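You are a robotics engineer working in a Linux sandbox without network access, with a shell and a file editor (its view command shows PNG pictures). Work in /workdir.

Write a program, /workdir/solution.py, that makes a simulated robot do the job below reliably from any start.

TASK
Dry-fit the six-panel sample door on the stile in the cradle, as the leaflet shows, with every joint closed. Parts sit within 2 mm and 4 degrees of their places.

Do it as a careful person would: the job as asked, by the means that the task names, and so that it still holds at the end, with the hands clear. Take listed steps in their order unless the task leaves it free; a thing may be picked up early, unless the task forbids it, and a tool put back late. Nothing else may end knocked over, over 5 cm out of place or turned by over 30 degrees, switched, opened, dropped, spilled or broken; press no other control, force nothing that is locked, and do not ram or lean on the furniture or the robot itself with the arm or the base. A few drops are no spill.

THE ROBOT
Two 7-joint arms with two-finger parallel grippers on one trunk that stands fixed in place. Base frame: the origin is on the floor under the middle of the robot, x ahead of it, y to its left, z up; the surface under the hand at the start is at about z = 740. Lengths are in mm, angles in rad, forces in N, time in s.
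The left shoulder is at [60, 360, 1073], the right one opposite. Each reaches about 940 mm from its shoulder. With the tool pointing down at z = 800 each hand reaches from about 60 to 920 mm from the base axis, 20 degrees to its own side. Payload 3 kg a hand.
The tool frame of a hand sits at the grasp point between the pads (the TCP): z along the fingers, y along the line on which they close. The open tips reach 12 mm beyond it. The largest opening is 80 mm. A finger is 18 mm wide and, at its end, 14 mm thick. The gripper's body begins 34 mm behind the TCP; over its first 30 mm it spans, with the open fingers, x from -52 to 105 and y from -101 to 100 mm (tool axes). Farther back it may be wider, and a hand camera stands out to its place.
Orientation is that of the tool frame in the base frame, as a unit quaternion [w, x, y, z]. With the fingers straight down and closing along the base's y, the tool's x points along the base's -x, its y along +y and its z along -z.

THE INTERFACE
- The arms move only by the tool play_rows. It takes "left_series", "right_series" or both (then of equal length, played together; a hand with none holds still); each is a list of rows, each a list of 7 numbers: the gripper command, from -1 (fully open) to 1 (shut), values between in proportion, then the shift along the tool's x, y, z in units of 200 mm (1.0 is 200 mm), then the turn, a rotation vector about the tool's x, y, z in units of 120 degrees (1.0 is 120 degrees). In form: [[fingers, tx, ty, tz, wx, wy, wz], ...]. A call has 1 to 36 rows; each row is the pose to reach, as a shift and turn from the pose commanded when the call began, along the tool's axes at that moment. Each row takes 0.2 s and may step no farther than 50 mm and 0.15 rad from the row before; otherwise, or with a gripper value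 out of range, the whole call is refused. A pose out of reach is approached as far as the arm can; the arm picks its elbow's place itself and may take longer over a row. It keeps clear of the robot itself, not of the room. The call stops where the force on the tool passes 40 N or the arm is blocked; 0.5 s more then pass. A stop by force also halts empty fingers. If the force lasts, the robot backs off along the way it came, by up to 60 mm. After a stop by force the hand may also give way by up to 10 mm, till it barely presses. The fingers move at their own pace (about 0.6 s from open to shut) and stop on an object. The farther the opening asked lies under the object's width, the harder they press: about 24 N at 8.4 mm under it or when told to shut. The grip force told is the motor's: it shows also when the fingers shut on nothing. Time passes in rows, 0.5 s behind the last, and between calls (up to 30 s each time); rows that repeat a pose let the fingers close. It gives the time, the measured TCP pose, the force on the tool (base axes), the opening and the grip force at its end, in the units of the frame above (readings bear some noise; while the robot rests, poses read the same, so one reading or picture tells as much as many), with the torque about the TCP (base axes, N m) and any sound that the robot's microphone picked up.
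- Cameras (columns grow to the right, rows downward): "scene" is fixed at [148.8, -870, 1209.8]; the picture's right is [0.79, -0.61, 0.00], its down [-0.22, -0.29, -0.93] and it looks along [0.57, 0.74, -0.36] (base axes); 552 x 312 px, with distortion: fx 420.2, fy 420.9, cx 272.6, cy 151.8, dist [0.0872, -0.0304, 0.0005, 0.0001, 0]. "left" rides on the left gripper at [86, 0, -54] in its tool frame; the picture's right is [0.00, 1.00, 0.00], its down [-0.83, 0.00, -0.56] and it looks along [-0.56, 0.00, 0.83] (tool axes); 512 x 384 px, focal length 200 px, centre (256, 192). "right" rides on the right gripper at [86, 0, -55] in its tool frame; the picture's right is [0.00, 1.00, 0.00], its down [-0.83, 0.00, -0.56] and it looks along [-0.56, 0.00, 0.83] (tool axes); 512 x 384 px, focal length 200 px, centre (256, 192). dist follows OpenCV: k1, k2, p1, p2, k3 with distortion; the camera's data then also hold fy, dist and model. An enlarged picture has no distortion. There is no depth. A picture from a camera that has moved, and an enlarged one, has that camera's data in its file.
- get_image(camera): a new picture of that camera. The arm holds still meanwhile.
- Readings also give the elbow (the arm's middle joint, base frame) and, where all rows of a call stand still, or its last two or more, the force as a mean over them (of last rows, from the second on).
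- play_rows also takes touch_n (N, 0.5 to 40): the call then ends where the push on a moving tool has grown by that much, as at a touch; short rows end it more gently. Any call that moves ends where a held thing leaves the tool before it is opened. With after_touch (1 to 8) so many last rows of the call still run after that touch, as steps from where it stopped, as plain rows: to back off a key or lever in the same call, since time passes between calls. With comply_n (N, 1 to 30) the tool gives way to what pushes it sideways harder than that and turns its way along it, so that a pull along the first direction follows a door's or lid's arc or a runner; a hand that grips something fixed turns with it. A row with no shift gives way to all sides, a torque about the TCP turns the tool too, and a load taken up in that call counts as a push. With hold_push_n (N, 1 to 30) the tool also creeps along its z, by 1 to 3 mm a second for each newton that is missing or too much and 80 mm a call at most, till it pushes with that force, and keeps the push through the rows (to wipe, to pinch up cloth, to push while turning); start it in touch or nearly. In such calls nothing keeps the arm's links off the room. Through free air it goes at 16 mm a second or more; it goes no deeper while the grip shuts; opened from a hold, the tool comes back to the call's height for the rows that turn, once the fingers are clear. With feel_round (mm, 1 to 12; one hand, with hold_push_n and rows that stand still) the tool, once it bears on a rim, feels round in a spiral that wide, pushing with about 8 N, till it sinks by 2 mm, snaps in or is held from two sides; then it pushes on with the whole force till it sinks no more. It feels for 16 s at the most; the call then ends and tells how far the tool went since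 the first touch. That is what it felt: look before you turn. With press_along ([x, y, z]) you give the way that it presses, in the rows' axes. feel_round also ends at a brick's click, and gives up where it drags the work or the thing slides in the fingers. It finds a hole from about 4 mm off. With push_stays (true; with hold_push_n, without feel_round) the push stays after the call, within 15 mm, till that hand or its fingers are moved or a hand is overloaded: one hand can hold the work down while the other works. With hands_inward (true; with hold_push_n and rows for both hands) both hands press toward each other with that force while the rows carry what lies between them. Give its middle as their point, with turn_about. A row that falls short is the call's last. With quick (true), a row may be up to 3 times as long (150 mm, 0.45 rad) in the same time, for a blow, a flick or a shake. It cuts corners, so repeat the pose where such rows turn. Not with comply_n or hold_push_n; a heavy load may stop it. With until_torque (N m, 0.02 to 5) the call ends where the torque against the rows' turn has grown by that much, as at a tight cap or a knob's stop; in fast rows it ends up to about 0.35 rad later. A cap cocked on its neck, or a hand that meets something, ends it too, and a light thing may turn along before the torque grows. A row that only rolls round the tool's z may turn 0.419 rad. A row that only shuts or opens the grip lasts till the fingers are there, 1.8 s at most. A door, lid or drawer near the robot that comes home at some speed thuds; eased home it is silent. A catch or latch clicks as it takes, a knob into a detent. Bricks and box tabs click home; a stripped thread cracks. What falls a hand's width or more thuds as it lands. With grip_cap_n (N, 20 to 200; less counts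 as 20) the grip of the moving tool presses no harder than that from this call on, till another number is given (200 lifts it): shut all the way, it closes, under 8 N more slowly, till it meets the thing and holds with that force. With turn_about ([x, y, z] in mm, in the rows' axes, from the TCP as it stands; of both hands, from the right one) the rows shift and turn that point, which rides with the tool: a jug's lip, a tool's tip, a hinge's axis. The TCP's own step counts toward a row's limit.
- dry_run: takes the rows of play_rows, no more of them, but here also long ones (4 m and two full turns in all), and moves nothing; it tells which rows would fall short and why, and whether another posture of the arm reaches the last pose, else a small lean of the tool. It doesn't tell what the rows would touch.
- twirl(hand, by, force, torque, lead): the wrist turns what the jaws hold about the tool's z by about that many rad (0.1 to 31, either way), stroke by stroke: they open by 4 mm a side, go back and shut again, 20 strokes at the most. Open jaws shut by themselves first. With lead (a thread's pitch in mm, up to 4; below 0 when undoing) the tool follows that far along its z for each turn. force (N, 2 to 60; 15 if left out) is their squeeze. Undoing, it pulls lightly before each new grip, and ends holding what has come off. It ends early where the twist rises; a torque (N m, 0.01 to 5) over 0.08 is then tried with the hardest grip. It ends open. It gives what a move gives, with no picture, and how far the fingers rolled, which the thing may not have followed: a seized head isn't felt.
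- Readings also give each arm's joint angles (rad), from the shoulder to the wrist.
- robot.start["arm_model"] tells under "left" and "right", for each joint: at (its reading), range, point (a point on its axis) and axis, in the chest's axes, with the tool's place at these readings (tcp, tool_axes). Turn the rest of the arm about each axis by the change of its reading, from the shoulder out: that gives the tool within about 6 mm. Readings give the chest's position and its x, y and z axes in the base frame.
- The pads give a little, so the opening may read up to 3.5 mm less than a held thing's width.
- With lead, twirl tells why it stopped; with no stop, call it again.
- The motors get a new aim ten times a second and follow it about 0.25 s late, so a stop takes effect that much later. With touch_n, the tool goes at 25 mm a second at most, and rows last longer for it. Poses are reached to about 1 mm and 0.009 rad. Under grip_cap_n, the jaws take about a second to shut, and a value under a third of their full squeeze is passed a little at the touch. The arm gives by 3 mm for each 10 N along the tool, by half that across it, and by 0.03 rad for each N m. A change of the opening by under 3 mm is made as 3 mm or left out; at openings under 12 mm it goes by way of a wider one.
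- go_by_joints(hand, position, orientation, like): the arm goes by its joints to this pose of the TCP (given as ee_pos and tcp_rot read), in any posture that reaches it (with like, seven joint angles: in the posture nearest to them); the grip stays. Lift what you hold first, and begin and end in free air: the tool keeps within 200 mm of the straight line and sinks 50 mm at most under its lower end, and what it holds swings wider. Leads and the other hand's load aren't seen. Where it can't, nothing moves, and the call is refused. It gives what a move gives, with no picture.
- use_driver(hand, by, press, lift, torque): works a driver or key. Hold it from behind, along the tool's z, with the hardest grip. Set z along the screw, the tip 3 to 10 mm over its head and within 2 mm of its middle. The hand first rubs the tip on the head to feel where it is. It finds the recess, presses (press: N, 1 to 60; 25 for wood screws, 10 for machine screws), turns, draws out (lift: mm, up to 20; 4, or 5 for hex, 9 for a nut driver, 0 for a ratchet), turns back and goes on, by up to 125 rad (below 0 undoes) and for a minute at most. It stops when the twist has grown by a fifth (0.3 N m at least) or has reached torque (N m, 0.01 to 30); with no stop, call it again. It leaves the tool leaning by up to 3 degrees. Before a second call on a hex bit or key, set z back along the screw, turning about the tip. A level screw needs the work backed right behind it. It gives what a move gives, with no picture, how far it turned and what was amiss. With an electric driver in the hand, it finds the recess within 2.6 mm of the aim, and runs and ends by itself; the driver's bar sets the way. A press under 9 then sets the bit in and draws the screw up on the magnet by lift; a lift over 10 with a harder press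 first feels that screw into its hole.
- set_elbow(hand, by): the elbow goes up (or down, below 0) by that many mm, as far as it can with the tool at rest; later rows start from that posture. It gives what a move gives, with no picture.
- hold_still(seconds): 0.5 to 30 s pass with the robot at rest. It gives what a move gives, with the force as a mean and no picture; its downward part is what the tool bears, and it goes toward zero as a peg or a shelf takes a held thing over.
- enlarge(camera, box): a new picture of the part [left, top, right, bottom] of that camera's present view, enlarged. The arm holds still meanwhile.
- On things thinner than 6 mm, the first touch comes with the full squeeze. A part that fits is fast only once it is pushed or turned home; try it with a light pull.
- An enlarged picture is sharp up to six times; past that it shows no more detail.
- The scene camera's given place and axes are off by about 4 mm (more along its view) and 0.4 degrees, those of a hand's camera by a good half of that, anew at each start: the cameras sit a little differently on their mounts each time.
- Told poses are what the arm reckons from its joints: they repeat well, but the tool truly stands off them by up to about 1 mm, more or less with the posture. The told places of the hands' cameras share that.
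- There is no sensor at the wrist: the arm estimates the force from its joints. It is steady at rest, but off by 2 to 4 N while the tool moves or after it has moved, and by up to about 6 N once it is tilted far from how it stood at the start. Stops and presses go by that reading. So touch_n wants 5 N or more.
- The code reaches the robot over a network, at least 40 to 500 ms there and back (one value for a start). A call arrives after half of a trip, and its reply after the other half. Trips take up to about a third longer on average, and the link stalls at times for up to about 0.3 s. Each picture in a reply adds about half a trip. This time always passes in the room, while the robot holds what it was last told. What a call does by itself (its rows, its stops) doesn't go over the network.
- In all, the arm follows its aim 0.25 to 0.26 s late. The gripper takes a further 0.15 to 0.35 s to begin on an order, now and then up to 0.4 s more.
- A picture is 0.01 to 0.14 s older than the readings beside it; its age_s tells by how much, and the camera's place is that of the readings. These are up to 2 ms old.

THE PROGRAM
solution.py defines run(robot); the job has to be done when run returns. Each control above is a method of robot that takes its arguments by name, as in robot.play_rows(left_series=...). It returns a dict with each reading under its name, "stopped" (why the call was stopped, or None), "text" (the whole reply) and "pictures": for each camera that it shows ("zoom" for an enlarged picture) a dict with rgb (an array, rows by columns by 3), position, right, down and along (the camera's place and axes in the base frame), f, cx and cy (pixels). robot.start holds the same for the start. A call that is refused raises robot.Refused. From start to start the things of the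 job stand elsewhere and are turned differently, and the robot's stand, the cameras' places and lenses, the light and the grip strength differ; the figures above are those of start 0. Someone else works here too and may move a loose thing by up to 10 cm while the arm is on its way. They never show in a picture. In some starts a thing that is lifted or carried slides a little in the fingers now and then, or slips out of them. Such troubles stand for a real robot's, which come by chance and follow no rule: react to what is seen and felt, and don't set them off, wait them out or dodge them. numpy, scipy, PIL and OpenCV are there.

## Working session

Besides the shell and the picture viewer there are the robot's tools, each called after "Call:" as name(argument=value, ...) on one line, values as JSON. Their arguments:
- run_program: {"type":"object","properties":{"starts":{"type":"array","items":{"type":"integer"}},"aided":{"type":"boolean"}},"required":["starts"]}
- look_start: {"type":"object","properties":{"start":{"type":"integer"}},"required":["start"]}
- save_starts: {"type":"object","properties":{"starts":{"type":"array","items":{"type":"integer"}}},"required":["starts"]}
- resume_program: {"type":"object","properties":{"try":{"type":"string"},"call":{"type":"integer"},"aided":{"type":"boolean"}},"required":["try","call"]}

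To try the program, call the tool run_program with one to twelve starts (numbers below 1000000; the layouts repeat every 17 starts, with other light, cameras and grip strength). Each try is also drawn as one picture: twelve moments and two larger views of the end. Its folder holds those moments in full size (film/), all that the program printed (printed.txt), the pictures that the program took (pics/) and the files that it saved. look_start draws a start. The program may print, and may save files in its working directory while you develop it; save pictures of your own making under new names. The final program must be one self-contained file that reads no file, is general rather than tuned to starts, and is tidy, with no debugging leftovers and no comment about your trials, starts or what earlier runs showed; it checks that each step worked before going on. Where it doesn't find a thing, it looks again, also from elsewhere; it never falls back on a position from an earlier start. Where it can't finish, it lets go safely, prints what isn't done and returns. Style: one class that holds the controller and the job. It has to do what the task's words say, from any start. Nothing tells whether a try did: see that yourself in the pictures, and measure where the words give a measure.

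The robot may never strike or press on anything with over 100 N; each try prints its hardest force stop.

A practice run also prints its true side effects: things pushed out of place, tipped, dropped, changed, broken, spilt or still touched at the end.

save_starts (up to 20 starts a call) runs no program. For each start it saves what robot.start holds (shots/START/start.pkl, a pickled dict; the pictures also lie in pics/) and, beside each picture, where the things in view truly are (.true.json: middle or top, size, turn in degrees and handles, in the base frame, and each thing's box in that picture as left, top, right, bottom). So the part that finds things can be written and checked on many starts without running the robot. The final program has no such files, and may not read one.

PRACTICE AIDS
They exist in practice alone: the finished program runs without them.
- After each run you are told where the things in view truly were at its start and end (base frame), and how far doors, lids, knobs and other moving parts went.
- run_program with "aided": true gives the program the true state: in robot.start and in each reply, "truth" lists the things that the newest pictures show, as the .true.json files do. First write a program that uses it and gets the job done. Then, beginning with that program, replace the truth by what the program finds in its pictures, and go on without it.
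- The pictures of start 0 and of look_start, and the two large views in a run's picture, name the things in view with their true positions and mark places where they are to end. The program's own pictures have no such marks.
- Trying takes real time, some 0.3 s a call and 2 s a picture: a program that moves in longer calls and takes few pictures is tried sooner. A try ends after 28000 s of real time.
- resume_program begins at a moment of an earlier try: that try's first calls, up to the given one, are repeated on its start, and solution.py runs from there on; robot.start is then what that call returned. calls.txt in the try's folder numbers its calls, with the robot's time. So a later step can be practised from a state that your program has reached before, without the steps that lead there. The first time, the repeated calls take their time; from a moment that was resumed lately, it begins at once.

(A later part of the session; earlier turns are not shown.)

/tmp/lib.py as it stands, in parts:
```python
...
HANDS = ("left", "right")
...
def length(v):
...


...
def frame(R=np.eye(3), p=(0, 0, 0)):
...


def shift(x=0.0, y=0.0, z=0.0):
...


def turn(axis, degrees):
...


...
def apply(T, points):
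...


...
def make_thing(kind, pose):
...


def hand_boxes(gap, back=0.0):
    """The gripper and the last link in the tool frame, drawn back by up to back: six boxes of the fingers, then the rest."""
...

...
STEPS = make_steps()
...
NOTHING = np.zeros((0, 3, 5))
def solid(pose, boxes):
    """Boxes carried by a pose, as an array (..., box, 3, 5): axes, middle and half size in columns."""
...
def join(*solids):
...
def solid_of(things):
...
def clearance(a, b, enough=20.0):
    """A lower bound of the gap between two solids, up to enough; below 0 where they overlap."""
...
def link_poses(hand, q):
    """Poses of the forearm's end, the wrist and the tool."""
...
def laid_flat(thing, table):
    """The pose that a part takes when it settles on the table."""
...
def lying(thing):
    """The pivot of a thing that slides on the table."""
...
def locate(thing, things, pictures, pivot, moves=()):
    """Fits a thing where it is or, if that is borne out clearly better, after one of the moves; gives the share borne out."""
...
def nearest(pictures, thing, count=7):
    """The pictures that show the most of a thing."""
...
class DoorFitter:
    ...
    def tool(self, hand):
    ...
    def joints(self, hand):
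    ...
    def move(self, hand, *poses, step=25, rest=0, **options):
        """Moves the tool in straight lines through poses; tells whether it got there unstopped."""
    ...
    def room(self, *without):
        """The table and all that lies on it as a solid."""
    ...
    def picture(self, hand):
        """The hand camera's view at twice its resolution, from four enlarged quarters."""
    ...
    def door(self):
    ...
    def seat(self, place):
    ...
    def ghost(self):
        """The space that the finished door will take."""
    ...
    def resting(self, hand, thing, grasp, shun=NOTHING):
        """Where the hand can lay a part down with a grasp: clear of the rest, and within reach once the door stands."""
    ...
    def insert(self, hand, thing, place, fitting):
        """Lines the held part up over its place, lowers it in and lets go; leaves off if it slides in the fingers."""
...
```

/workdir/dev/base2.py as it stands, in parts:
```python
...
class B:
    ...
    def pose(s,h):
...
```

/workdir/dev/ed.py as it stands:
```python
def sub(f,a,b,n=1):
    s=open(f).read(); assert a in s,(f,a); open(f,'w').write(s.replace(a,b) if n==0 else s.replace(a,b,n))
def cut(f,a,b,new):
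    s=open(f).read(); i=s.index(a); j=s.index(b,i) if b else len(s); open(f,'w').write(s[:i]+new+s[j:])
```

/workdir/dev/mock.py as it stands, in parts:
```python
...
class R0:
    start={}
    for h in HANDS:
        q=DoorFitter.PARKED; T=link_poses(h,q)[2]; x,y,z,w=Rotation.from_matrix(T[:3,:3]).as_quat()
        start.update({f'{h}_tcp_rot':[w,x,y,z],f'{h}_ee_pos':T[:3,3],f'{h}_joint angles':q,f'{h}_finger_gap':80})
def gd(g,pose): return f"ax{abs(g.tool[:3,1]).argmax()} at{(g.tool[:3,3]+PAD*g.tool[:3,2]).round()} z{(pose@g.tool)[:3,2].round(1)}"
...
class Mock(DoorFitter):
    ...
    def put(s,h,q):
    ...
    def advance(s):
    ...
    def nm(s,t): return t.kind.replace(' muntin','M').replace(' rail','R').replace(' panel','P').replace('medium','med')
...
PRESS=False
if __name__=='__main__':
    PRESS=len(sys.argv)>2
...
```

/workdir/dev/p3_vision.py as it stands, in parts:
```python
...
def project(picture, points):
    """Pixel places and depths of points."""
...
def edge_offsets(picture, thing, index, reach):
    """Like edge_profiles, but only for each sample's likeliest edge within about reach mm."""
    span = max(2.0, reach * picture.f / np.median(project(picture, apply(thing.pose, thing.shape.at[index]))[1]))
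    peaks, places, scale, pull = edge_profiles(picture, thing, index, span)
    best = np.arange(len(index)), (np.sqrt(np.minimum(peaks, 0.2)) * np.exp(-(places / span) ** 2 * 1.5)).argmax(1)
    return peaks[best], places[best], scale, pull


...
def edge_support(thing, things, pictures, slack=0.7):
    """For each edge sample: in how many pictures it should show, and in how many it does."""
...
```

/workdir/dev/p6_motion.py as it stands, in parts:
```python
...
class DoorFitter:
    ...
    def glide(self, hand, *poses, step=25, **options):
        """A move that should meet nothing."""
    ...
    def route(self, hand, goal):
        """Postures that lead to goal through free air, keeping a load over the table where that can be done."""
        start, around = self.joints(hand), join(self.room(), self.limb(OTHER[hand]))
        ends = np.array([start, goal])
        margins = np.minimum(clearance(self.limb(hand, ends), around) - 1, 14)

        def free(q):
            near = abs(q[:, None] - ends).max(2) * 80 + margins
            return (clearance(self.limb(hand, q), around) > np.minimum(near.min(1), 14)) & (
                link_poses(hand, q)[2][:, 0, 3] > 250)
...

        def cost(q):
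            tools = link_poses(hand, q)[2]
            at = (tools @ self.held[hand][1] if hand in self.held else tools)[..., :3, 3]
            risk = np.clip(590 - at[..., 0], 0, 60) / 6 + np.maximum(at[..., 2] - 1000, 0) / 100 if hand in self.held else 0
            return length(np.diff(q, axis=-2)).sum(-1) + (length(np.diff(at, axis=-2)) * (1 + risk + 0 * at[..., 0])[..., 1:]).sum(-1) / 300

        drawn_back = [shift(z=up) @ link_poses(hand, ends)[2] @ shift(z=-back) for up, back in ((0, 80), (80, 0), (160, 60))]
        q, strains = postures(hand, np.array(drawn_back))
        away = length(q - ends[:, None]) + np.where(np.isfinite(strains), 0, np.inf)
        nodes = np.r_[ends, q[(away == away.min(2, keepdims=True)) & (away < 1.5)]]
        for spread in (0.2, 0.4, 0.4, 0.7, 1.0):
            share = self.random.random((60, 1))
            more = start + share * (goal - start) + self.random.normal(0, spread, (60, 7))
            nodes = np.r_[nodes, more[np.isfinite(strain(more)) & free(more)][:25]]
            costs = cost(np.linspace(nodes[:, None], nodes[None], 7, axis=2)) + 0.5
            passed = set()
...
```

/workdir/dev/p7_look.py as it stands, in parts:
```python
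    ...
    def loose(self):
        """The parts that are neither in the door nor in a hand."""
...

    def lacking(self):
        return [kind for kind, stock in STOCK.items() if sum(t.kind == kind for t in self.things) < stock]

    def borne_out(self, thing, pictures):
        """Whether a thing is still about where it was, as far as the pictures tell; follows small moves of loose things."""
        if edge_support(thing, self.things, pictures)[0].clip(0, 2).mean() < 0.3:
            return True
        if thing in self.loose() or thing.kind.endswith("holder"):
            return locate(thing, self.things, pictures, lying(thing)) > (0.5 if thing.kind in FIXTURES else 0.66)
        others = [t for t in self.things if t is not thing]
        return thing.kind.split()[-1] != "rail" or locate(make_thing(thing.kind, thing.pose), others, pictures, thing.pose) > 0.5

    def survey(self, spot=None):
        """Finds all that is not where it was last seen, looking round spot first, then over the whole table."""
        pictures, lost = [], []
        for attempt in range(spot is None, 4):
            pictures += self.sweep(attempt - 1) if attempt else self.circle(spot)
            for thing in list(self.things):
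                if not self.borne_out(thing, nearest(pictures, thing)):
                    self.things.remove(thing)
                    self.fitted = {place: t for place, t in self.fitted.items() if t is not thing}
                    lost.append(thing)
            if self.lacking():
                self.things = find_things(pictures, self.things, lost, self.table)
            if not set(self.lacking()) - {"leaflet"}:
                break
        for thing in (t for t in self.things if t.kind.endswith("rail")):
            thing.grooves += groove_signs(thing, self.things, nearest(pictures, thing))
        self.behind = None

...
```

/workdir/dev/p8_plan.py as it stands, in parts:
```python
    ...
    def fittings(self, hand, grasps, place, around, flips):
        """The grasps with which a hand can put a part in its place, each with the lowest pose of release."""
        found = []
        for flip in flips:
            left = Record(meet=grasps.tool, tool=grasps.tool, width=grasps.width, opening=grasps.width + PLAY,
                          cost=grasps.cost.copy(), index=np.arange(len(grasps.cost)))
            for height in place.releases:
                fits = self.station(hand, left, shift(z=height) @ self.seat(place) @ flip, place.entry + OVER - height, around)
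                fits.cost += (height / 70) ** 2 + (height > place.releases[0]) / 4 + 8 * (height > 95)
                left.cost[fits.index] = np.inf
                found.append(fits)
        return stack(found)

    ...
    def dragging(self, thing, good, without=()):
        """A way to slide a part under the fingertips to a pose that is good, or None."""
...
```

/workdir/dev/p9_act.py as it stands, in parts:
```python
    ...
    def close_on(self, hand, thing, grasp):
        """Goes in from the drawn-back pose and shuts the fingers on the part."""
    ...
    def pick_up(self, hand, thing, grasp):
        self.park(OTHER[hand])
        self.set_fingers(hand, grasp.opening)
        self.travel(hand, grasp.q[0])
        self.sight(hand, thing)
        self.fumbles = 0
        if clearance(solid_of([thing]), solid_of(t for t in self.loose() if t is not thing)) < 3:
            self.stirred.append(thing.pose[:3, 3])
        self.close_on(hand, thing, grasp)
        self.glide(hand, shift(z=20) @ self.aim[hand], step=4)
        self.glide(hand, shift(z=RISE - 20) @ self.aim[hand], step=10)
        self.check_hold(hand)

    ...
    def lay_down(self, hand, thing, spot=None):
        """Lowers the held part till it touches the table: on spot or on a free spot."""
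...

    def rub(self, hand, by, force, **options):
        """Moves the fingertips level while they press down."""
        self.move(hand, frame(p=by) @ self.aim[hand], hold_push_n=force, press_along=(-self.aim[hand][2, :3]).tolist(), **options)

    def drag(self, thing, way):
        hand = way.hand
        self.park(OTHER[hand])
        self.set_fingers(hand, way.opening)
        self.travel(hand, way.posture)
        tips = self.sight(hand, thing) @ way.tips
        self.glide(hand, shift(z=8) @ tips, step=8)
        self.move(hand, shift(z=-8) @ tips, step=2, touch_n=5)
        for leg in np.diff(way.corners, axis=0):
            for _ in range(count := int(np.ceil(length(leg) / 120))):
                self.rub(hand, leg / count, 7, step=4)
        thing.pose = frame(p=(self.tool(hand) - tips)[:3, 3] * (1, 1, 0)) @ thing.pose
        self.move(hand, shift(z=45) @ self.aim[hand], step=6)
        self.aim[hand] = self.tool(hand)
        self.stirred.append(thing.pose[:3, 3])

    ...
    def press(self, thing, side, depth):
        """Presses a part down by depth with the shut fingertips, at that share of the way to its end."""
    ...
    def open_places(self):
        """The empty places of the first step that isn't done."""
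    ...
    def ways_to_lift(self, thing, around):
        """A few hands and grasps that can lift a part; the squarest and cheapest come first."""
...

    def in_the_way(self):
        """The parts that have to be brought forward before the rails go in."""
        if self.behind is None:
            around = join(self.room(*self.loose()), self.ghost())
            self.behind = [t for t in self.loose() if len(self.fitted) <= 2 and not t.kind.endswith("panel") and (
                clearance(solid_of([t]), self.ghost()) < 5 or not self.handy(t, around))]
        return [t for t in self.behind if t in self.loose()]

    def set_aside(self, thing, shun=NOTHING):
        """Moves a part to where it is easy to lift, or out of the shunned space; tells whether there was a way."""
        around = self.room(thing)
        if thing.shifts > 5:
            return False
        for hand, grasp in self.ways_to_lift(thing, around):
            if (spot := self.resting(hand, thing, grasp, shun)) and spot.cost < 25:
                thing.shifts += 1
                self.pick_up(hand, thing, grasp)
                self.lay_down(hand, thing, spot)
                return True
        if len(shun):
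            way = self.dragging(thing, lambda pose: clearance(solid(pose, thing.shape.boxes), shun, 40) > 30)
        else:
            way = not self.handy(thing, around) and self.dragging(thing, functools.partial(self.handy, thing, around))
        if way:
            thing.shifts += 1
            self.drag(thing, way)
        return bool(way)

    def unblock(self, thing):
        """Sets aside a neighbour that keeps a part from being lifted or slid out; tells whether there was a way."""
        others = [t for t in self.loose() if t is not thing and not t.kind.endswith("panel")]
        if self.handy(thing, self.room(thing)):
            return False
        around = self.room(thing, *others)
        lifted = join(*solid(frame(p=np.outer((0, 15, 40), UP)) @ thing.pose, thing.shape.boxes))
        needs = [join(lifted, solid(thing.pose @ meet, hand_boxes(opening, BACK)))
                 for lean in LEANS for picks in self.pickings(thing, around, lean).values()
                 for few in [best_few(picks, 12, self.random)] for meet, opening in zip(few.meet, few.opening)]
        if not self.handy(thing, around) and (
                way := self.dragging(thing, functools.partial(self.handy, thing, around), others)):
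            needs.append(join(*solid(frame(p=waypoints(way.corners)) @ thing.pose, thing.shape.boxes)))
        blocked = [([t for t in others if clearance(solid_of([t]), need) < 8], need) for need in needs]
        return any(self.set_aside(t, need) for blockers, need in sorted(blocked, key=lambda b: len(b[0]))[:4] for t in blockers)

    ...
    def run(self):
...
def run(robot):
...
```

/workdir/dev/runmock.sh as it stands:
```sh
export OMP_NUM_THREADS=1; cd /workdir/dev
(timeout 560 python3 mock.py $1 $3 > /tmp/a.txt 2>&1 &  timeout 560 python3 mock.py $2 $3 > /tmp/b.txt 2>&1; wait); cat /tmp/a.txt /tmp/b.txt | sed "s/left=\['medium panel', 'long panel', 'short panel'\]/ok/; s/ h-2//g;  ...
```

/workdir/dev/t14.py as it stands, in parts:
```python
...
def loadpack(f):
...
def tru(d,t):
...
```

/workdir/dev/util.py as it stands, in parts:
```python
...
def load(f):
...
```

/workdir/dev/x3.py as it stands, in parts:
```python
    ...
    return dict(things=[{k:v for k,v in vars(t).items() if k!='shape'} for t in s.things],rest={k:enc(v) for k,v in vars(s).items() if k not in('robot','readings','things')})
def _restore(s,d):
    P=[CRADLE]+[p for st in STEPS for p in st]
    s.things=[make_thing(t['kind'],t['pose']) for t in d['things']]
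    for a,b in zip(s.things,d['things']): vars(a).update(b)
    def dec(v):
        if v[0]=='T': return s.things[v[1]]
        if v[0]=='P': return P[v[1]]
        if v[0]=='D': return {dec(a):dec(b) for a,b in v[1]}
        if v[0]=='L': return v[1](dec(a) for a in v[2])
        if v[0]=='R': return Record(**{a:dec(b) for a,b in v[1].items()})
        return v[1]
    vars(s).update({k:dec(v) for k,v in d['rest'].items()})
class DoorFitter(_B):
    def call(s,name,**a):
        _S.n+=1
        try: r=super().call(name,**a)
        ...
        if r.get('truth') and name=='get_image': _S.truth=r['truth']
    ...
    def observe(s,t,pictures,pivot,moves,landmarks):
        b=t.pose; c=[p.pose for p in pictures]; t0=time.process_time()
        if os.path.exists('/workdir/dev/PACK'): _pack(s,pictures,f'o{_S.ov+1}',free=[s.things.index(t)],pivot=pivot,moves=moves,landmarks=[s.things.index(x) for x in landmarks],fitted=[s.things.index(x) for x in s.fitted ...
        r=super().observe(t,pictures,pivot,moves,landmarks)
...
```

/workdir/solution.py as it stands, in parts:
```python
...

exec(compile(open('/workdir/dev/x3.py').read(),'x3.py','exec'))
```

```bash
cd /workdir/dev; python3 - <<'E'
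import sys; sys.path.insert(0,'/workdir/dev')
from ed import *
sub('p3_vision.py',"""    span = max(2.0, reach * picture.f / np.median(project(picture, apply(thing.pose, thing.shape.at[index]))[1]))
""","""    depth = np.median(project(picture, apply(thing.pose, thing.shape.at[index]))[1])
    span = np.clip(reach * picture.f / depth, 2, 30)
""")
E
cat > t20.py <<'E'
from t14 import *
import sys
rows=[]
for f in sorted(glob.glob('runs/019*/st/circle*.pkl'))[int(sys.argv[1])::2]:
    d,P,th=loadpack(f)
    for t in th:
        if t.kind in('cradle','leaflet') or 'holder' in t.kind: continue
        V=nearest(P,t); vis=edge_support(t,th,V)[0].clip(0,2).mean()
        if vis<0.3: continue
        try: v=tru(d,t); e=length(t.pose[:3,3]-v['centre'])
        except Exception: e=-1
        b=t.pose; sh=locate(t,th,V,lying(t)); e2=length(t.pose[:3,3]-v['centre']); t.pose=b
        dist=np.median([length(p.pose[:3,3]-b[:3,3]) for p in V])
        if sh<0.75 or e>4: print(f[5:16],t.kind,f'vis{vis:.2f} sh{sh:.2f} err{e:.0f}->{e2:.0f} dist{dist:.0f}',flush=True)
E
export OMP_NUM_THREADS=1; (timeout 550 python3 t20.py 0 >/tmp/a.txt 2>&1 & timeout 550 python3 t20.py 1 > /tmp/b.txt 2>&1; wait); cat /tmp/a.txt /tmp/b.txt | sort -k5 | head -100
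```

```text
019_start64 stile vis0.79 sh0.70 err2->4 dist419
019_start63 short muntin vis1.11 sh0.02 err64->65 dist283
019_start64 medium muntin vis1.38 sh0.02 err79->83 dist319
019_start51 bottom rail vis1.46 sh0.08 err51->47 dist276
019_start51 lock rail vis1.35 sh0.22 err76->71 dist281
019_start63 long muntin vis1.21 sh0.24 err8->12 dist286
019_start51 lock rail vis1.36 sh0.27 err74->64 dist281
019_start51 lock rail vis1.29 sh0.32 err13->12 dist269
019_start51 lock rail vis1.33 sh0.35 err51->41 dist281
019_start63 short muntin vis1.50 sh0.36 err25->15 dist283
019_start63 top rail vis1.54 sh0.40 err12->7 dist282
019_start51 top rail vis1.24 sh0.45 err37->28 dist277
019_start63 short muntin vis1.52 sh0.46 err18->8 dist283
019_start51 bottom rail vis1.46 sh0.49 err24->16 dist281
019_start63 long muntin vis1.27 sh0.51 err16->2 dist280
019_start51 short panel vis0.82 sh0.58 err4->2 dist537
019_start51 short panel vis0.82 sh0.60 err3->4 dist458
019_start51 long panel vis0.73 sh0.60 err4->3 dist529
019_start51 long panel vis0.60 sh0.61 err2->3 dist485
019_start66 frieze rail vis1.81 sh0.61 err3->2 dist285
019_start64 long panel vis0.37 sh0.62 err1->5 dist649
019_start51 medium panel vis0.75 sh0.62 err2->3 dist505
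019_start51 short panel vis0.85 sh0.62 err4->1 dist341
019_start51 short panel vis0.41 sh0.63 err1->4 dist590
019_start51 short panel vis0.42 sh0.63 err1->5 dist593
019_start51 long panel vis0.78 sh0.63 err2->2 dist412
019_start51 bottom rail vis1.35 sh0.63 err4->1 dist380
019_start51 medium panel vis0.81 sh0.64 err2->7 dist504
019_start64 medium panel vis0.36 sh0.65 err1->4 dist631
019_start51 short panel vis0.66 sh0.65 err2->2 dist528
019_start51 medium panel vis0.46 sh0.65 err2->5 dist600
019_start51 medium panel vis0.81 sh0.65 err3->2 dist416
019_start51 long panel vis0.50 sh0.65 err4->3 dist619
019_start51 medium panel vis0.36 sh0.65 err6->7 dist563
019_start51 medium panel vis1.16 sh0.65 err7->2 dist299
019_start64 medium panel vis0.58 sh0.66 err1->2 dist432
019_start51 medium panel vis0.37 sh0.66 err2->2 dist556
019_start66 long panel vis0.69 sh0.66 err2->3 dist577
019_start51 long panel vis0.53 sh0.66 err4->6 dist543
019_start64 short panel vis0.49 sh0.67 err1->3 dist555
019_start51 short panel vis0.91 sh0.67 err2->2 dist349
019_start51 long panel vis0.55 sh0.67 err2->8 dist535
019_start63 bottom rail vis0.45 sh0.68 err1->2 dist399
019_start66 medium panel vis0.45 sh0.68 err2->2 dist577
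019_start51 short muntin vis0.87 sh0.68 err2->3 dist470
019_start51 medium panel vis0.81 sh0.68 err3->2 dist448
019_start51 short panel vis0.80 sh0.68 err3->3 dist487
019_start51 lock rail vis1.18 sh0.69 err1->2 dist362
019_start66 short panel vis0.91 sh0.69 err2->2 dist479
019_start64 bottom rail vis0.62 sh0.69 err2->3 dist368
019_start51 short panel vis0.37 sh0.69 err2->3 dist494
019_start64 long panel vis0.47 sh0.69 err3->2 dist518
019_start51 short panel vis0.82 sh0.69 err4->3 dist489
019_start63 lock rail vis1.51 sh0.70 err1->1 dist296
019_start51 frieze rail vis1.52 sh0.70 err1->2 dist283
019_start51 frieze rail vis1.10 sh0.70 err1->2 dist319
019_start51 long panel vis0.79 sh0.70 err2->2 dist399
019_start64 short panel vis0.99 sh0.70 err2->2 dist408
019_start51 short panel vis0.75 sh0.70 err2->2 dist507
019_start64 long panel vis0.77 sh0.70 err2->2 dist509
019_start64 medium panel vis0.48 sh0.70 err2->3 dist530
019_start51 bottom rail vis1.31 sh0.70 err5->2 dist434
019_start63 lock rail vis1.51 sh0.71 err1->1 dist289
019_start63 lock rail vis1.51 sh0.71 err1->1 dist291
019_start63 bottom rail vis0.39 sh0.71 err1->2 dist396
019_start64 top rail vis0.65 sh0.71 err1->2 dist509
019_start66 medium panel vis0.93 sh0.71 err2->2 dist471
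019_start51 medium panel vis0.80 sh0.71 err2->3 dist441
019_start51 long panel vis0.82 sh0.71 err3->2 dist431
019_start51 medium panel vis0.90 sh0.71 err4->2 dist351
019_start57 long panel vis0.45 sh0.72 err1->1 dist375
019_start57 long panel vis1.04 sh0.72 err1->2 dist403
019_start63 medium muntin vis0.33 sh0.72 err1->2 dist515
019_start51 lock rail vis1.13 sh0.72 err1->3 dist303
019_start57 lock rail vis1.51 sh0.72 err2->1 dist338
019_start64 lock rail vis1.09 sh0.72 err2->2 dist385
019_start51 medium panel vis0.66 sh0.72 err3->2 dist541
019_start51 long panel vis0.65 sh0.72 err3->3 dist562
019_start57 short panel vis0.88 sh0.73 err1->2 dist460
019_start64 long panel vis0.53 sh0.73 err1->3 dist468
019_start66 bottom rail vis0.43 sh0.73 err2->2 dist391
019_start51 medium panel vis0.73 sh0.73 err2->2 dist522
019_start51 long panel vis0.71 sh0.73 err2->4 dist551
019_start51 long panel vis0.75 sh0.73 err3->1 dist378
019_start51 long panel vis1.16 sh0.73 err7->2 dist270
019_start64 frieze rail vis1.09 sh0.74 err0->2 dist462
019_start63 lock rail vis1.49 sh0.74 err1->1 dist285
019_start63 bottom rail vis0.34 sh0.74 err1->3 dist415
019_start63 bottom rail vis0.40 sh0.74 err2->2 dist385
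019_start51 frieze rail vis1.52 sh0.74 err3->2 dist284
019_start63 lock rail vis1.57 sh0.75 err1->1 dist283
019_start51 short muntin vis0.74 sh0.75 err1->6 dist485
019_start64 lock rail vis1.56 sh0.75 err2->1 dist278
019_start63 lock rail vis1.73 sh0.76 err8->1 dist280
019_start51 short muntin vis1.26 sh0.78 err5->1 dist316
019_start63 short muntin vis1.50 sh0.79 err18->1 dist284
019_start51 short muntin vis1.49 sh0.82 err5->1 dist279
019_start57 short muntin vis1.50 sh0.83 err8->1 dist281
019_start51 long muntin vis1.38 sh0.86 err4->1 dist285
```

```bash
cd /workdir/dev; python3 - <<'E'
import sys; sys.path.insert(0,'/workdir/dev')
from ed import *
cut('p7_look.py','    def borne_out(','    def survey(','''    def borne_out(self, thing, pictures):
        """Whether a thing is still about where it was, as far as the pictures tell; follows small moves of loose things."""
        cover = edge_support(thing, self.things, pictures)[0].clip(0, 2).mean()
        movable = thing in self.loose() or thing.kind.endswith("holder")
        if cover < 0.3 or not (movable or thing.kind.endswith("rail")):
            return True
        trial, others = make_thing(thing.kind, thing.pose), [t for t in self.things if t is not thing]
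        share = locate(trial, others, pictures, lying(thing) if movable else thing.pose)
        if movable and min(length(p.pose[:3, 3] - thing.pose[:3, 3]) for p in pictures) < 370:
            thing.pose = trial.pose
        return share > (0.66 if thing in self.loose() and cover > 1 else 0.5)

''')
sub('p8_plan.py',"8 * (height > 95)","8 * (height > 85)")
cut('p9_act.py','    def rub(','    def drag(','''    def rub(self, hand, by, force, **options):
        """Presses down with the fingertips, then moves them level while they press."""
        start = self.aim[hand]
        self.move(hand, *[start] * 6, frame(p=by) @ start, hold_push_n=force, press_along=(-start[2, :3]).tolist(), **options)

''')
sub('p9_act.py','''        for leg in np.diff(way.corners, axis=0):
            for _ in range(count := int(np.ceil(length(leg) / 120))):
                self.rub(hand, leg / count, 7, step=4)
''','''        top = self.tool(hand)[2, 3]
        for leg in np.diff(way.corners, axis=0):
            for _ in range(count := int(np.ceil(length(leg) / 50))):
                if self.tool(hand)[2, 3] > top - 6:   # else the part has toppled or the fingers are off it
                    self.rub(hand, leg / count, 7, step=4)
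''')
sub('p9_act.py','''        if len(shun):
            way = self.dragging(thing, lambda pose: clearance(solid(pose, thing.shape.boxes), shun, 40) > 30)
        else:
            way = not self.handy(thing, around) and self.dragging(thing, functools.partial(self.handy, thing, around))
''','''        if len(shun):
            way = self.dragging(thing, lambda pose: clear(pose) and handy(pose)) or self.dragging(thing, clear)
        else:
            way = not handy() and self.dragging(thing, handy)
''')
sub('p9_act.py','''        around = self.room(thing)
        if thing.shifts > 5:
''','''        def clear(pose):
            return clearance(solid(pose, thing.shape.boxes), shun, 40) > 30

        around = self.room(thing)
        handy = functools.partial(self.handy, thing, around)
        if thing.shifts > 5:
''')
E
STOPAT=3 W=500 bash runmock.sh 0,2,3,5,6,7 9,10,11,12,14
```

```text
L0 6s legs45 left=['bottom rail', 'top rail'] | stile r1c1 aside[684 -49 ]  | drag bottomR l20 [ -0 150 ][-40 150 ]  | drag friezeR l20 [0 0 ][-20 -0 ]  | drag lockR l20 [-10 15 ][-20 30 ]  | lockR l1c1 aside[644 516 ] | friezeR r1c1 in1 | lockR l1c1 in1
L2 2s legs22 left=['bottom rail', 'top rail'] | drag topR l20 [-10 15 ][-20 30 ]  | drag friezeR l20 [0 0 ][20 0 ]  | friezeR l0c4 in0 | lockR l0c1 in0
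L3 3s legs25 left=['bottom rail', 'top rail'] | drag stile l20 [0 0 ][-20 -0 ]  | stile l1c1 aside[ 573 -157 ] | lockR l0c1 in0  | friezeR l0c1 in0
L5 5s legs61 left=['bottom rail', 'lock rail'] | stile l1c1 aside[554 386 ]  | drag lockR l20 [-30 -60 ][ -60 -120 ]  | drag stile l20 [ -0 120 ][ -0 120 ]  | stile l1c5 lean10 in1 | friezeR l0c1 in0 | topR l0c1 in0
L6 31s legs25 left=['frieze rail', 'top rail'] | drag shortM l0 [0 0 ][-60 -0 ]  | lockR l0c1 aside[627 178 ] | lockR l0c1 in0 | bottomR l0c1 in0
L7 29s legs33 left=['bottom rail', 'lock rail'] | drag longM l20 [ -0 240 ][ -0 240 ] !unreach !unreach !unreach !unreach !unreach !unreach !unreach  | friezeR l0c1 in0 | topR l0c1 in0
L9 10s legs78 left=['bottom rail', 'top rail'] | stile r1c1 aside[ 571 -260 ] | drag bottomR l20 [0 0 ][-20 -0 ]  | bottomR l0c3 aside[628 108 ] | drag stile l20 [ -0 180 ][ -0 180 ]  | stile l1c6 lean10 in1 h8 | friezeR l0c1 in0 | lockR l0c1 in0
L10 4s legs49 left=['bottom rail', 'lock rail'] | stile l1c1 aside[700 130 ] | drag shortM l0 [-0 30 ][-0 30 ]  | shortM l1c3 aside[573 90 ] | topR l0c1 in0 | friezeR l0c1 in0
L11 4s legs31 left=['bottom rail', 'top rail'] | shortM r1c3 aside[601 18 ] | drag bottomR l20 [-40 90 ][-80 180 ]  | friezeR l0c1 in0 | lockR l0c1 in0
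L12 13s legs39 left=['bottom rail', 'lock rail'] | stile l1c1 aside[695 156 ] | drag topR l20 [-0 60 ][-0 60 ]  | topR l0c5 lean10 aside[632 651 ] | drag longM l20 [ -0 300 ][ -0 300 ]  | drag shortM l20 [ -0 300 ][-40 300 ]  | topR l0c1 in0 | friezeR l0c1 in0
L14 3s legs33 left=['bottom rail', 'lock rail'] | drag friezeR l20 [ -10 -105 ][ -20 -210 ]  | friezeR l0c4 in0 | topR l0c1 in0
```

```bash
cd /workdir; grep -n -B22 -A12 "slipped" runs/019_start57/log.txt | cut -c1-220 | head -70; grep -n -B14 -A3 "slipped" runs/019_start66/log.txt | cut -c1-220 | head -40; grep -c . runs/019_start57/calls.txt
```

```text
43-  see lockR (870.9 40.6 845.4|-90.1 0.1 0.0) [true [870.0, 41.0, 847.0] y89.0 t180] d 1.0/0.2 cam 1.3 sh0.99 ov17 0s
44-== call 405 t=395 real=519 fitted=2
45-PICK_UP left bottomR ax0 at[0. 4. 0.] z[ 0. -0. -1.] c0.8 lean0
46- see bottomR (671.7 555.5 749.9|177.0 -0.2 90.1) [true [672.0, 555.0, 751.0] y177.0 t90] d 2.7/0.3 cam 0.0 sh0.95 ov18 0s
47- CLOSE_ON left bottomR
48-  #416 play_rows left {'touch_n': 10} F [0.5, 0.2, -0.7] [672.  555.8 757.7] 
49- see bottomR (671.1 555.4 816.3|176.7 -0.8 90.3) [true [671.0, 555.0, 817.0] y177.0 t90] d 3.1/0.5 cam 0.0 sh0.96 ov19 0s
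50-== call 428 t=428 real=560 fitted=2
51-INSERT left bottomR ax0 at[-0.  7.  0.] z[ 1.  0. -0.] c1.3 rel0
52- see bottomR (870.6 171.8 868.2|-89.8 -0.4 -180.0) [true [870.0, 172.0, 870.0] y-90.0 t180] d 1.5/0.2 cam 1.3 sh0.98 ov20 0s
53- see bottomR (870.4 172.0 869.9|-90.3 -0.2 -179.6) [true [869.0, 172.0, 872.0] y-91.0 t180] d 1.0/0.2 cam 1.0 sh0.96 ov21 0s
54- #461 play_rows left {'touch_n': 9} F [0.3, 3.0, 3.5] [860.8 171.  845.3] 
55- LET_GO left gap55.5 grip34 F[0.3, 3.0, 3.5]
56- SEAT_HOME bottomR from 0.4
57-  see bottomR (870.9 170.8 845.7|-90.0 0.1 -0.0) [true [870.0, 171.0, 847.0] y-91.0 t180] d 1.0/0.2 cam 1.1 sh0.94 ov22 0s
58-== call 475 t=468 real=612 fitted=3
59-PICK_UP right topR ax0 at[ 0. -4. 17.] z[ 0.  0. -1.] c0.9 lean0
60- see topR (649.7 50.4 749.3|-96.1 0.1 -89.9) [true [651.0, 50.0, 751.0] y-96.0 t90] d 1.6/0.2 cam 0.2 sh1.00 ov23 0s
61- CLOSE_ON right topR
62-  #490 play_rows right {'touch_n': 10} F [-1.5, -0.5, 1.1] [667.   48.9 757.1] 
63-== call 502 t=506 real=659 fitted=3
64-INSERT right topR ax0 at[ 0. -4. 17.] z[ 1. -0.  0.] c1.5 rel0
65:MISHAP the top rail slipped out of the right hand
66-== call 506 t=512 real=667 fitted=3
67-survey (array([843.35, -63.09, 890.91]),)
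68-lacking [] panel holder[ 715 -355  753] rail holder[730 342 754] cradle[870   0 766] stile[870   0 766] stile[765   1 756] leaflet[1059 -420  877] bottomR[871 171 845] lockR[870  41 845] longP[ 641 -309  779] longM[ 6
69-EXAMINE topR
70- see topR (925.1 -37.3 773.5|55.5 16.1 -69.4) [true [926.0, -37.0, 775.0] y55.0 t70] d 0.8/0.7 cam 1.3 1.4 sh0.95 ov24,25 0s
71-PICK_UP right friezeR ax0 at[  0.  -8. -52.] z[ 0.6  0.4 -0.7] c3.6 lean0
72- see friezeR (590.8 398.2 749.4|-54.9 -0.5 -89.7) [true [591.0, 401.0, 751.0] y125.0 t90 ERR] d 1.4/0.2 cam 2.0 sh0.99 ov26 0s
73- CLOSE_ON right friezeR
74-  #601 play_rows right {'touch_n': 10} F [-3.0, -1.0, 0.2] [546.5 367.1 760.2] 
75-== call 613 t=624 real=795 fitted=3
76-INSERT right friezeR ax0 at[  0.  -8. -52.] z[ 0.7 -0.  -0.7] c0.6 rel0
77- see friezeR (869.4 -107.8 869.5|90.2 0.0 179.8) [true [869.0, -108.0, 871.0] y-91.0 t180] d 0.3/0.3 cam 0.9 1.4 sh0.95 ov27,28 0s
17- CLOSE_ON right stile
18-  #239 play_rows right {'touch_n': 10} F [-0.8, -0.2, -1.3] [725.6 -91.3 758. ] 
19-LAY_DOWN right stile
20- #254 play_rows right {'touch_n': 8} F [-0.6, -0.3, 2.4] [571.2  87.4 757.9] 
21- LET_GO right gap22.0 grip35 F[-0.6, -0.3, 2.4]
22- see stile (568.4 208.1 754.6|-88.6 -0.0 -179.6) [true [569.0, 209.0, 756.0] y-89.0 t180] d 0.7/0.2 cam 0.5 sh1.00 ov12 0s
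23-== call 263 t=248 real=325 fitted=0
24-PICK_UP left stile ax2 at[30. 14.  0.] z[-0.  0. -1.] c4.9 lean0
25- see stile (755.9 141.3 749.0|-90.0 -0.1 89.7) [true [756.0, 142.0, 751.0] y-90.0 t90] d 0.8/0.3 cam 0.6 sh1.00 ov13 0s
26- CLOSE_ON left stile
27-  #278 play_rows left {'touch_n': 10} F [1.7, -0.3, -0.2] [756.3 111.6 766.8] 
28- #282 play_rows left {} F [1.5, -0.7, 0.7] [755.7 111.4 785.5] STOP stopped in row 5 (left hand): the held thing left the tool; the commanded pose is now the measured one
29-MISHAP the left hand met something
30-== call 282 t=274 real=351 fitted=0
31:MISHAP the stile slipped out of the left hand
32-== call 283 t=276 real=352 fitted=0
33-survey (array([755.45, 141.09, 802.91]),)
34-lacking [] cradle[819  50 766] panel holder[ 728 -334  755] rail holder[665 392 752] stile[569 208 756] leaflet[ 998 -260  877] bottomR[622 345 830] lockR[936 438 748] longM[635  84 752] topR[758 561 772] longP[ 662 -
920
```

```bash
cd /workdir; sed -n 498,510p runs/019_start57/calls.txt | cut -c1-420; ls runs/019_start57 runs/019_start57/st | head -60; sed -n 278,286p runs/019_start66/calls.txt | cut -c1-300
```

```text
498 505.9 s enlarge
499 505.9 s enlarge
500 506.0 s enlarge
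501 506.1 s enlarge
502 507.7 s go_by_joints
503 509.0 s go_by_joints
504 510.6 s go_by_joints
505 512.2 s go_by_joints
506 514.4 s go_by_joints
507 516.6 s go_by_joints
508 517.9 s go_by_joints
509 519.3 s go_by_joints
510 520.8 s go_by_joints
runs/019_start57:
calls.txt
film
film.png
log.txt
ov
pics
printed.txt
solution.py
st

runs/019_start57/st:
at_0_0.0.pkl
at_148_131.7.pkl
at_243_226.5.pkl
at_337_323.5.pkl
at_359_356.7.pkl
at_405_395.3.pkl
at_428_427.8.pkl
at_475_468.0.pkl
at_502_505.7.pkl
at_506_512.2.pkl
at_613_624.0.pkl
at_661_671.0.pkl
at_788_753.7.pkl
at_919_857.8.pkl
circle300.pkl
circle563.pkl
o1.pkl
o11.pkl
o12.pkl
o13.pkl
o14.pkl
o15.pkl
o16.pkl
o17.pkl
o18.pkl
o19.pkl
o20.pkl
o21.pkl
o22.pkl
o23.pkl
o24.pkl
o26.pkl
o27.pkl
o29.pkl
o3.pkl
o5.pkl
o7.pkl
o9.pkl
sweep128.pkl
sweep788.pkl
sweep919.pkl
278 268.6 s play_rows
279 269.6 s play_rows
280 270.6 s play_rows
281 272.6 s play_rows
282 274.1 s play_rows
283 276.3 s play_rows
284 278.8 s play_rows
285 280.7 s go_by_joints
286 282.8 s go_by_joints
```

```bash
cd /workdir/dev; cat > t21.py <<'E'
from mock import *
src=open('/workdir/dev/x3.py').read()
exec(src[src.index('def _restore'):src.index('class DoorFitter')])
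def restored(f):
    d=pickle.load(open(f,'rb')); m=Mock(0); _restore(m,d)
    for h,q in zip(HANDS,d['q'].reshape(2,7)):
        m.put(h,q); m.readings[f'{h}_finger_gap']=m.held[h][0].gripped if h in m.held else m.opening[h]
    return m
if __name__=='__main__':
    m=restored(sys.argv[1]); c=m.call
    def call(name,**a):
        if name=='go_by_joints':
            h=a['hand']; q0=m.joints(h); q=np.linspace(q0,a['like'],8); T=link_poses(h,q)[2]
            print(h,(np.array(a['like'])-q0).round(2))
            if h in m.held:
                t,g=m.held[h]
                for x in T: print('   ',(x@g)[:3,3].round(),(x@g)[:3,2].round(2),clearance(solid(x@g,t.shape.boxes),m.room(),100).round(),clearance(solid(x,hand_boxes(30)),m.room(),100).round())
        return c(name,**a)
    m.call=call; m.advance(); print(m.log)
E
python3 t21.py runs/019_start57/st/at_502_505.7.pkl
```

```text
right [ 0.23  0.02 -0.17 -0.09 -0.24  0.12  0.43]
    [649.  51. 819.] [ 0.99 -0.1  -0.  ] 41.0 50.0
    [648.  54. 819.] [ 0.99 -0.12  0.03] 41.0 49.0
    [647.  57. 818.] [ 0.99 -0.15  0.06] 42.0 49.0
    [646.  61. 819.] [ 0.98 -0.17  0.09] 45.0 51.0
    [646.  64. 820.] [ 0.97 -0.19  0.13] 49.0 53.0
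    [645.  68. 821.] [ 0.96 -0.21  0.18] 52.0 55.0
    [645.  71. 823.] [ 0.95 -0.23  0.22] 57.0 59.0
    [646.  75. 826.] [ 0.93 -0.24  0.27] 57.0 62.0
right [ 0.23  0.02 -0.17 -0.09 -0.24  0.12  0.43]
    [646.  75. 826.] [ 0.93 -0.24  0.27] 57.0 62.0
    [646.  79. 830.] [ 0.91 -0.26  0.32] 58.0 67.0
    [647.  84. 835.] [ 0.89 -0.27  0.38] 59.0 71.0
    [647.  89. 840.] [ 0.86 -0.28  0.43] 61.0 75.0
    [648.  94. 846.] [ 0.83 -0.29  0.48] 63.0 80.0
    [648. 100. 853.] [ 0.79 -0.3   0.54] 65.0 83.0
    [649. 106. 860.] [ 0.75 -0.31  0.59] 69.0 91.0
    [649. 113. 869.] [ 0.7  -0.32  0.64] 73.0 100.0
right [ 0.04  0.09 -0.3   0.08 -0.6  -0.21  0.62]
    [649. 113. 869.] [ 0.7  -0.32  0.64] 73.0 100.0
    [672.  95. 868.] [ 0.62 -0.31  0.72] 66.0 100.0
    [694.  79. 868.] [ 0.54 -0.3   0.79] 46.0 98.0
    [714.  63. 869.] [ 0.46 -0.28  0.84] 32.0 91.0
    [733.  48. 871.] [ 0.37 -0.26  0.89] 30.0 78.0
    [750.  35. 873.] [ 0.3  -0.24  0.92] 27.0 71.0
    [766.  22. 876.] [ 0.22 -0.22  0.95] 26.0 63.0
    [781.  10. 879.] [ 0.16 -0.21  0.97] 26.0 55.0
right [ 0.04  0.09 -0.3   0.08 -0.6  -0.21  0.62]
    [781.  10. 879.] [ 0.16 -0.21  0.97] 26.0 55.0
    [794.  -2. 881.] [ 0.1  -0.19  0.98] 29.0 45.0
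    [805. -13. 884.] [ 0.05 -0.17  0.98] 32.0 38.0
    [816. -24. 886.] [ 0.   -0.16  0.99] 33.0 29.0
    [825. -35. 887.] [-0.03 -0.15  0.99] 32.0 35.0
    [834. -47. 888.] [-0.06 -0.14  0.99] 29.0 32.0
    [841. -58. 889.] [-0.08 -0.13  0.99] 26.0 30.0
    [847. -71. 889.] [-0.09 -0.11  0.99] 24.0 29.0
right [ 0.04  0.09 -0.3   0.08 -0.6  -0.21  0.62]
    [847. -71. 889.] [-0.09 -0.11  0.99] 24.0 29.0
    [853. -84. 889.] [-0.09 -0.1   0.99] 24.0 28.0
    [857. -98. 890.] [-0.09 -0.09  0.99] 24.0 28.0
    [ 861. -113.  890.] [-0.08 -0.07  0.99] 25.0 28.0
    [ 864. -129.  891.] [-0.06 -0.06  1.  ] 26.0 44.0
    [ 867. -146.  893.] [-0.05 -0.04  1.  ] 28.0 45.0
    [ 869. -165.  896.] [-0.02 -0.02  1.  ] 31.0 52.0
    [ 870. -184.  900.] [-0.  0.  1.] 35.0 55.0
right [ 0.05 -0.15 -0.07  0.06 -0.1  -0.07  0.  ]
right [-0.06 -0.18  0.26  0.04  1.14 -0.12 -0.28]
right [-0.18 -0.1   0.14  0.08  0.82 -0.31  0.05]
right [-0.18 -0.1   0.14  0.08  0.82 -0.31  0.05]
['in0', 'h-2']
```

```bash
cd /workdir/dev; python3 - <<'E'
import sys; sys.path.insert(0,'/workdir/dev')
from ed import *
cut('p6_motion.py','        def cost(q):','        q, strains = postures','''        def cost(q):
            tools = link_poses(hand, q)[2]
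            at, risk = tools[..., :3, 3], 0 * tools[..., 0, 3]
            if hand in self.held:
                at = (tools @ self.held[hand][1])[..., :3, 3]
                x, height = at[..., 0], at[..., 2] - self.table
                astray = np.maximum(self.floor_space[0, 0] + 30 - x, x - self.door[0, 3] + 100)
                risk = np.clip(astray, 0, 60) / 6 + np.maximum(height - 260, 0) / 100
            return length(np.diff(q, axis=-2)).sum(-1) + (
                length(np.diff(at, axis=-2)) * (1 + (risk[..., 1:] + risk[..., :-1]) / 2)).sum(-1) / 300

        drawn_back = [shift(-nearer, 0, up) @ link_poses(hand, ends)[2] @ shift(z=-back)
                      for nearer, up, back in ((0, 0, 80), (0, 80, 0), (0, 160, 60), (100, 0, 0))]
''')
sub('p6_motion.py','keeping a load over the table where that can be done','keeping a load over the table in front of the door where it can')
sub('p7_look.py','''        pictures, lost = [], []
''','''        pictures, lost = [], [make_thing(place.kind, self.seat(place)) for place in self.open_places() if self.fitted]
''')
sub('p9_act.py','''        self.close_on(hand, thing, grasp)
        self.glide(hand, shift(z=20)''','''        self.close_on(hand, thing, grasp)
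        self.unfit(thing)
        self.glide(hand, shift(z=20)''')
sub('p7_look.py','''                    self.fitted = {place: t for place, t in self.fitted.items() if t is not thing}
''','''                    self.unfit(thing)
''')
sub('p7_look.py','''    def lacking(self):''','''    def unfit(self, thing):
        self.fitted = {place: t for place, t in self.fitted.items() if t is not thing}

    def lacking(self):''')
cut('p9_act.py','    def in_the_way(','    def set_aside(','''    def in_the_way(self):
        """The parts that have to be brought forward before the door grows."""
        if self.behind is None:
            around = join(self.room(*self.loose()), self.ghost())
            self.behind = [t for t in self.loose() if clearance(solid_of([t]), self.ghost()) < 5
                           or t.pose[0, 3] > self.door[0, 3] - 160 and not self.racked(t) and not self.handy(t, around)]
        return [t for t in self.behind if t in self.loose()]

    def racked(self, thing):
        """Whether a part stands in the panel holder."""
        return thing.kind.endswith("panel") and thing.pose[2, 2] ** 2 > 0.9 and any(
            t.kind == "panel holder" and clearance(solid_of([thing]), solid_of([t])) < 3 for t in self.things)

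    def lift_aside(self, thing, shun=NOTHING):
        """Lifts a part and lays it down on a free spot; tells whether there was a way."""
        for hand, grasp in self.ways_to_lift(thing, self.room(thing)):
            if thing.shifts < 6 and (spot := self.resting(hand, thing, grasp, shun)) and spot.cost < 25:
                thing.shifts += 1
                self.pick_up(hand, thing, grasp)
                self.lay_down(hand, thing, spot)
                return True
        return False

    def open_up(self, thing):
        """Takes out the rail nearest to a part behind the door, while there is nothing between the rails yet."""
        rails = [t for place, t in self.fitted.items() if place in STEPS[1]]
        return len(self.fitted) == len(rails) + 2 and thing.pose[0, 3] > self.door[0, 3] and any(
            map(self.lift_aside, sorted(rails, key=lambda t: abs(t.pose[1, 3] - thing.pose[1, 3]))))

''')
cut('p9_act.py','''        if thing.shifts > 5:
            return False''','        if len(shun):','''        if thing.shifts > 5:
            return False
        if self.lift_aside(thing, shun):
            return True
''')
sub('p9_act.py','''                    return True
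        self.impasses += 1''','''                    return True
            if any(map(self.open_up, parts)):
                return True
        self.impasses += 1''')
sub('p9_act.py','''others = [t for t in self.loose() if t is not thing and not t.kind.endswith("panel")]''','''others = [t for t in self.loose() if t is not thing and not self.racked(t)]''')
E
cat > t22.py <<'E'
from t21 import *
m=restored(sys.argv[1]); m.stirred=[]; t0=time.time()
m.run(); print(f'{time.time()-t0:.0f}s',[p.kind for p in m.open_places()],' '.join(m.log)[:1500])
E
export OMP_NUM_THREADS=1; python3 t21.py runs/019_start57/st/at_502_505.7.pkl | awk 'NR%3==1' | head -20; timeout 500 python3 t22.py runs/019_start57/st/at_613_624.0.pkl
```

```text
right [-0.08 -0.23  0.16 -0.17 -0.01  0.41 -0.01]
    [656.  56. 882.] [ 0.99 -0.1  -0.  ] 100.0 77.0
    [656.  56. 976.] [ 0.99 -0.1  -0.  ] 100.0 97.0
right [ 0.16  0.14 -0.35  0.06 -0.57 -0.2   0.68]
    [685.  17. 999.] [ 0.96 -0.25  0.15] 100.0 100.0
    [733. -33. 954.] [ 0.82 -0.37  0.43] 100.0 78.0
right [ 0.16  0.14 -0.35  0.06 -0.57 -0.2   0.68]
    [786. -89. 919.] [ 0.56 -0.34  0.75] 82.0 33.0
    [ 818. -118.  905.] [ 0.35 -0.25  0.9 ] 59.0 26.0
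right [ 0.16  0.14 -0.35  0.06 -0.57 -0.2   0.68]
    [ 848. -139.  896.] [ 0.11 -0.14  0.98] 34.0 35.0
    [ 862. -148.  891.] [-0.01 -0.1   1.  ] 26.0 48.0
right [ 0.16  0.14 -0.35  0.06 -0.57 -0.2   0.68]
    [ 870. -159.  887.] [-0.06 -0.06  1.  ] 22.0 40.0
    [ 871. -172.  891.] [-0.03 -0.03  1.  ] 26.0 46.0
right [ 0.05 -0.15 -0.07  0.06 -0.1  -0.07  0.  ]
right [-0.18 -0.1   0.14  0.08  0.82 -0.31  0.05]
102s ['top rail'] in0 h-2 | friezeR r1c3 lean10 aside[648.  18.] | stile r1c1 aside[649. 180.] | lockR r0c1 aside[ 676. -556.]  | bottomR l0c1 aside[707. 541.] | bottomR l0c1 in0 h-2 | lockR r0c1 in0 h-2 | lockR r0c1 aside[ 720. -556.]  | lockR r0c1 in0 h-2 | lockR r0c1 aside[ 690. -569.]  | lockR r0c1 in0 h-2 | lockR l0c1 aside[683. 516.]  | lockR l0c1 in0 h-2 | lockR r1c5 lean18 aside[ 668. -556.]  | lockR r1c1 pass in0 h-2 | drag friezeR r20 [0. 0.][-20.   0.]  | bottomR l0c1 aside[683. 550.] | bottomR l0c1 in0 h-2 | friezeR l1c1 pass in0 h-2 | friezeR r0c1 aside[681. -84.] | friezeR r0c1 in0 h-2 | friezeR r0c1 aside[681. -98.] | bottomR l0c1 aside[683. 539.] | friezeR r0c1 in0 h-2 | friezeR r0c1 aside[ 691. -560.] | friezeR r0c1 in0 h-2 | friezeR r1c3 lean10 aside[614. -14.] | bottomR l0c1 in0 h-2 | bottomR l0c1 aside[675. 537.] | bottomR l0c1 in0 h-2 | friezeR l1c1 pass in0 h-2 | bottomR l0c1 aside[773. 532.] | bottomR l0c1 in0 h-2 | bottomR l0c1 aside[690. 546.] | bottomR l0c1 in0 h-2 S S
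```

```bash
cd /workdir/dev; python3 - <<'E'
import sys; sys.path.insert(0,'/workdir/dev')
from ed import *
cut('p9_act.py','    def open_up(','    def set_aside(','''    def open_up(self, thing):
        """Takes out a rail that bars the way to a part behind the door, while nothing stands between the rails."""
        rails = [t for place, t in self.fitted.items() if place in STEPS[1]]
        if not rails or len(self.fitted) > len(rails) + 2 or thing.pose[0, 3] < self.door[0, 3]:
            return False
        handy = functools.partial(self.handy, thing, self.room(thing, *rails))
        return (handy() or self.dragging(thing, handy, rails)) and any(
            map(self.lift_aside, sorted(rails, key=lambda t: abs(t.pose[1, 3] - thing.pose[1, 3]))))

''')
E
cat > t23.py <<'E'
from t21 import *
# drop a part at random places round the door at a stage; see whether the mock finishes the step
f=sys.argv[1]; rng=np.random.default_rng(int(sys.argv[2]))
import mock
for rep in range(int(sys.argv[3])):
    m=restored(f); m.stirred=[]; t0=time.time(); m.log=[]
    due=[t for _,t in m.due()]; t=due[rng.integers(len(due))]
    for k in range(500):
        t.pose=shift(m.door[0,3]+rng.uniform(-130,110),m.door[1,3]+rng.uniform(-230,230),760)@turn(2,rng.uniform(0,360))@turn(0,rng.choice([90,-90]))
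        t.pose=laid_flat(t,m.table+.2)
        if clearance(solid_of([t]),solid_of(x for x in m.things if x is not t))>0: break
    at=(t.pose[:2,3]-m.door[:2,3]).round(); nm=m.nm(t); m.behind=None
    mock.STOPAT=len(m.fitted)+len(m.open_places())-1
    m.run(); print(nm,at,f'{time.time()-t0:.0f}s','OK' if t in m.fitted.values() else 'FAIL',' '.join(m.log).replace(' h-2','')[:330],flush=True)
E
export OMP_NUM_THREADS=1; ls ../runs/019_start64/st/at* | xargs -n1 basename | sort -t_ -k2 -n | tr '\n' ' '; grep "^==" ../runs/019_start64/log.txt | awk '{print $3,$6}' | tr '\n' ' '
```

```text
at_0_0.0.pkl at_127_105.0.pkl at_261_281.8.pkl at_367_418.4.pkl at_399_456.9.pkl at_461_527.9.pkl at_541_614.9.pkl at_577_658.3.pkl at_614_702.5.pkl at_770_857.9.pkl at_793_884.0.pkl at_844_940.8.pkl at_872_975.3.pkl at_933_1040.3.pkl at_956_1068.1.pkl at_1009_1129.5.pkl at_1034_1160.2.pkl at_1074_1209.1.pkl at_1158_1311.4.pkl at_1240_1389.9.pkl at_1262_1417.9.pkl at_1298_1460.7.pkl at_1371_1543.8.pkl at_1397_1575.4.pkl at_1431_1615.4.pkl at_1517_1701.7.pkl at_1544_1735.1.pkl at_1614_1806.9.pkl at_1640_1839.5.pkl at_1727_1924.0.pkl at_1752_1952.8.pkl at_1837_2037.1.pkl at_1864_2072.0.pkl at_1947_2152.6.pkl at_1971_2182.0.pkl at_2054_2264.9.pkl at_2078_2292.5.pkl at_2114_2333.8.pkl at_2184_2414.9.pkl at_2212_2447.8.pkl 0 fitted=-1 127 fitted=0 261 fitted=0 367 fitted=0 399 fitted=0 461 fitted=0 541 fitted=0 577 fitted=0 614 fitted=0 770 fitted=1 793 fitted=1 844 fitted=2 872 fitted=2 933 fitted=3 956 fitted=3 1009 fitted=4 1034 fitted=4 1074 fitted=5 1158 fitted=5 1240 fitted=6 1262 fitted=6 1298 fitted=6 1371 fitted=7 1397 fitted=7 1431 fitted=7 1517 fitted=8 1544 fitted=8 1614 fitted=9 1640 fitted=9 1727 fitted=10 1752 fitted=10 1837 fitted=11 1864 fitted=11 1947 fitted=12 1971 fitted=12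 2054 fitted=13 2078 fitted=13 2114 fitted=13 2184 fitted=14 2212 fitted=14 
```

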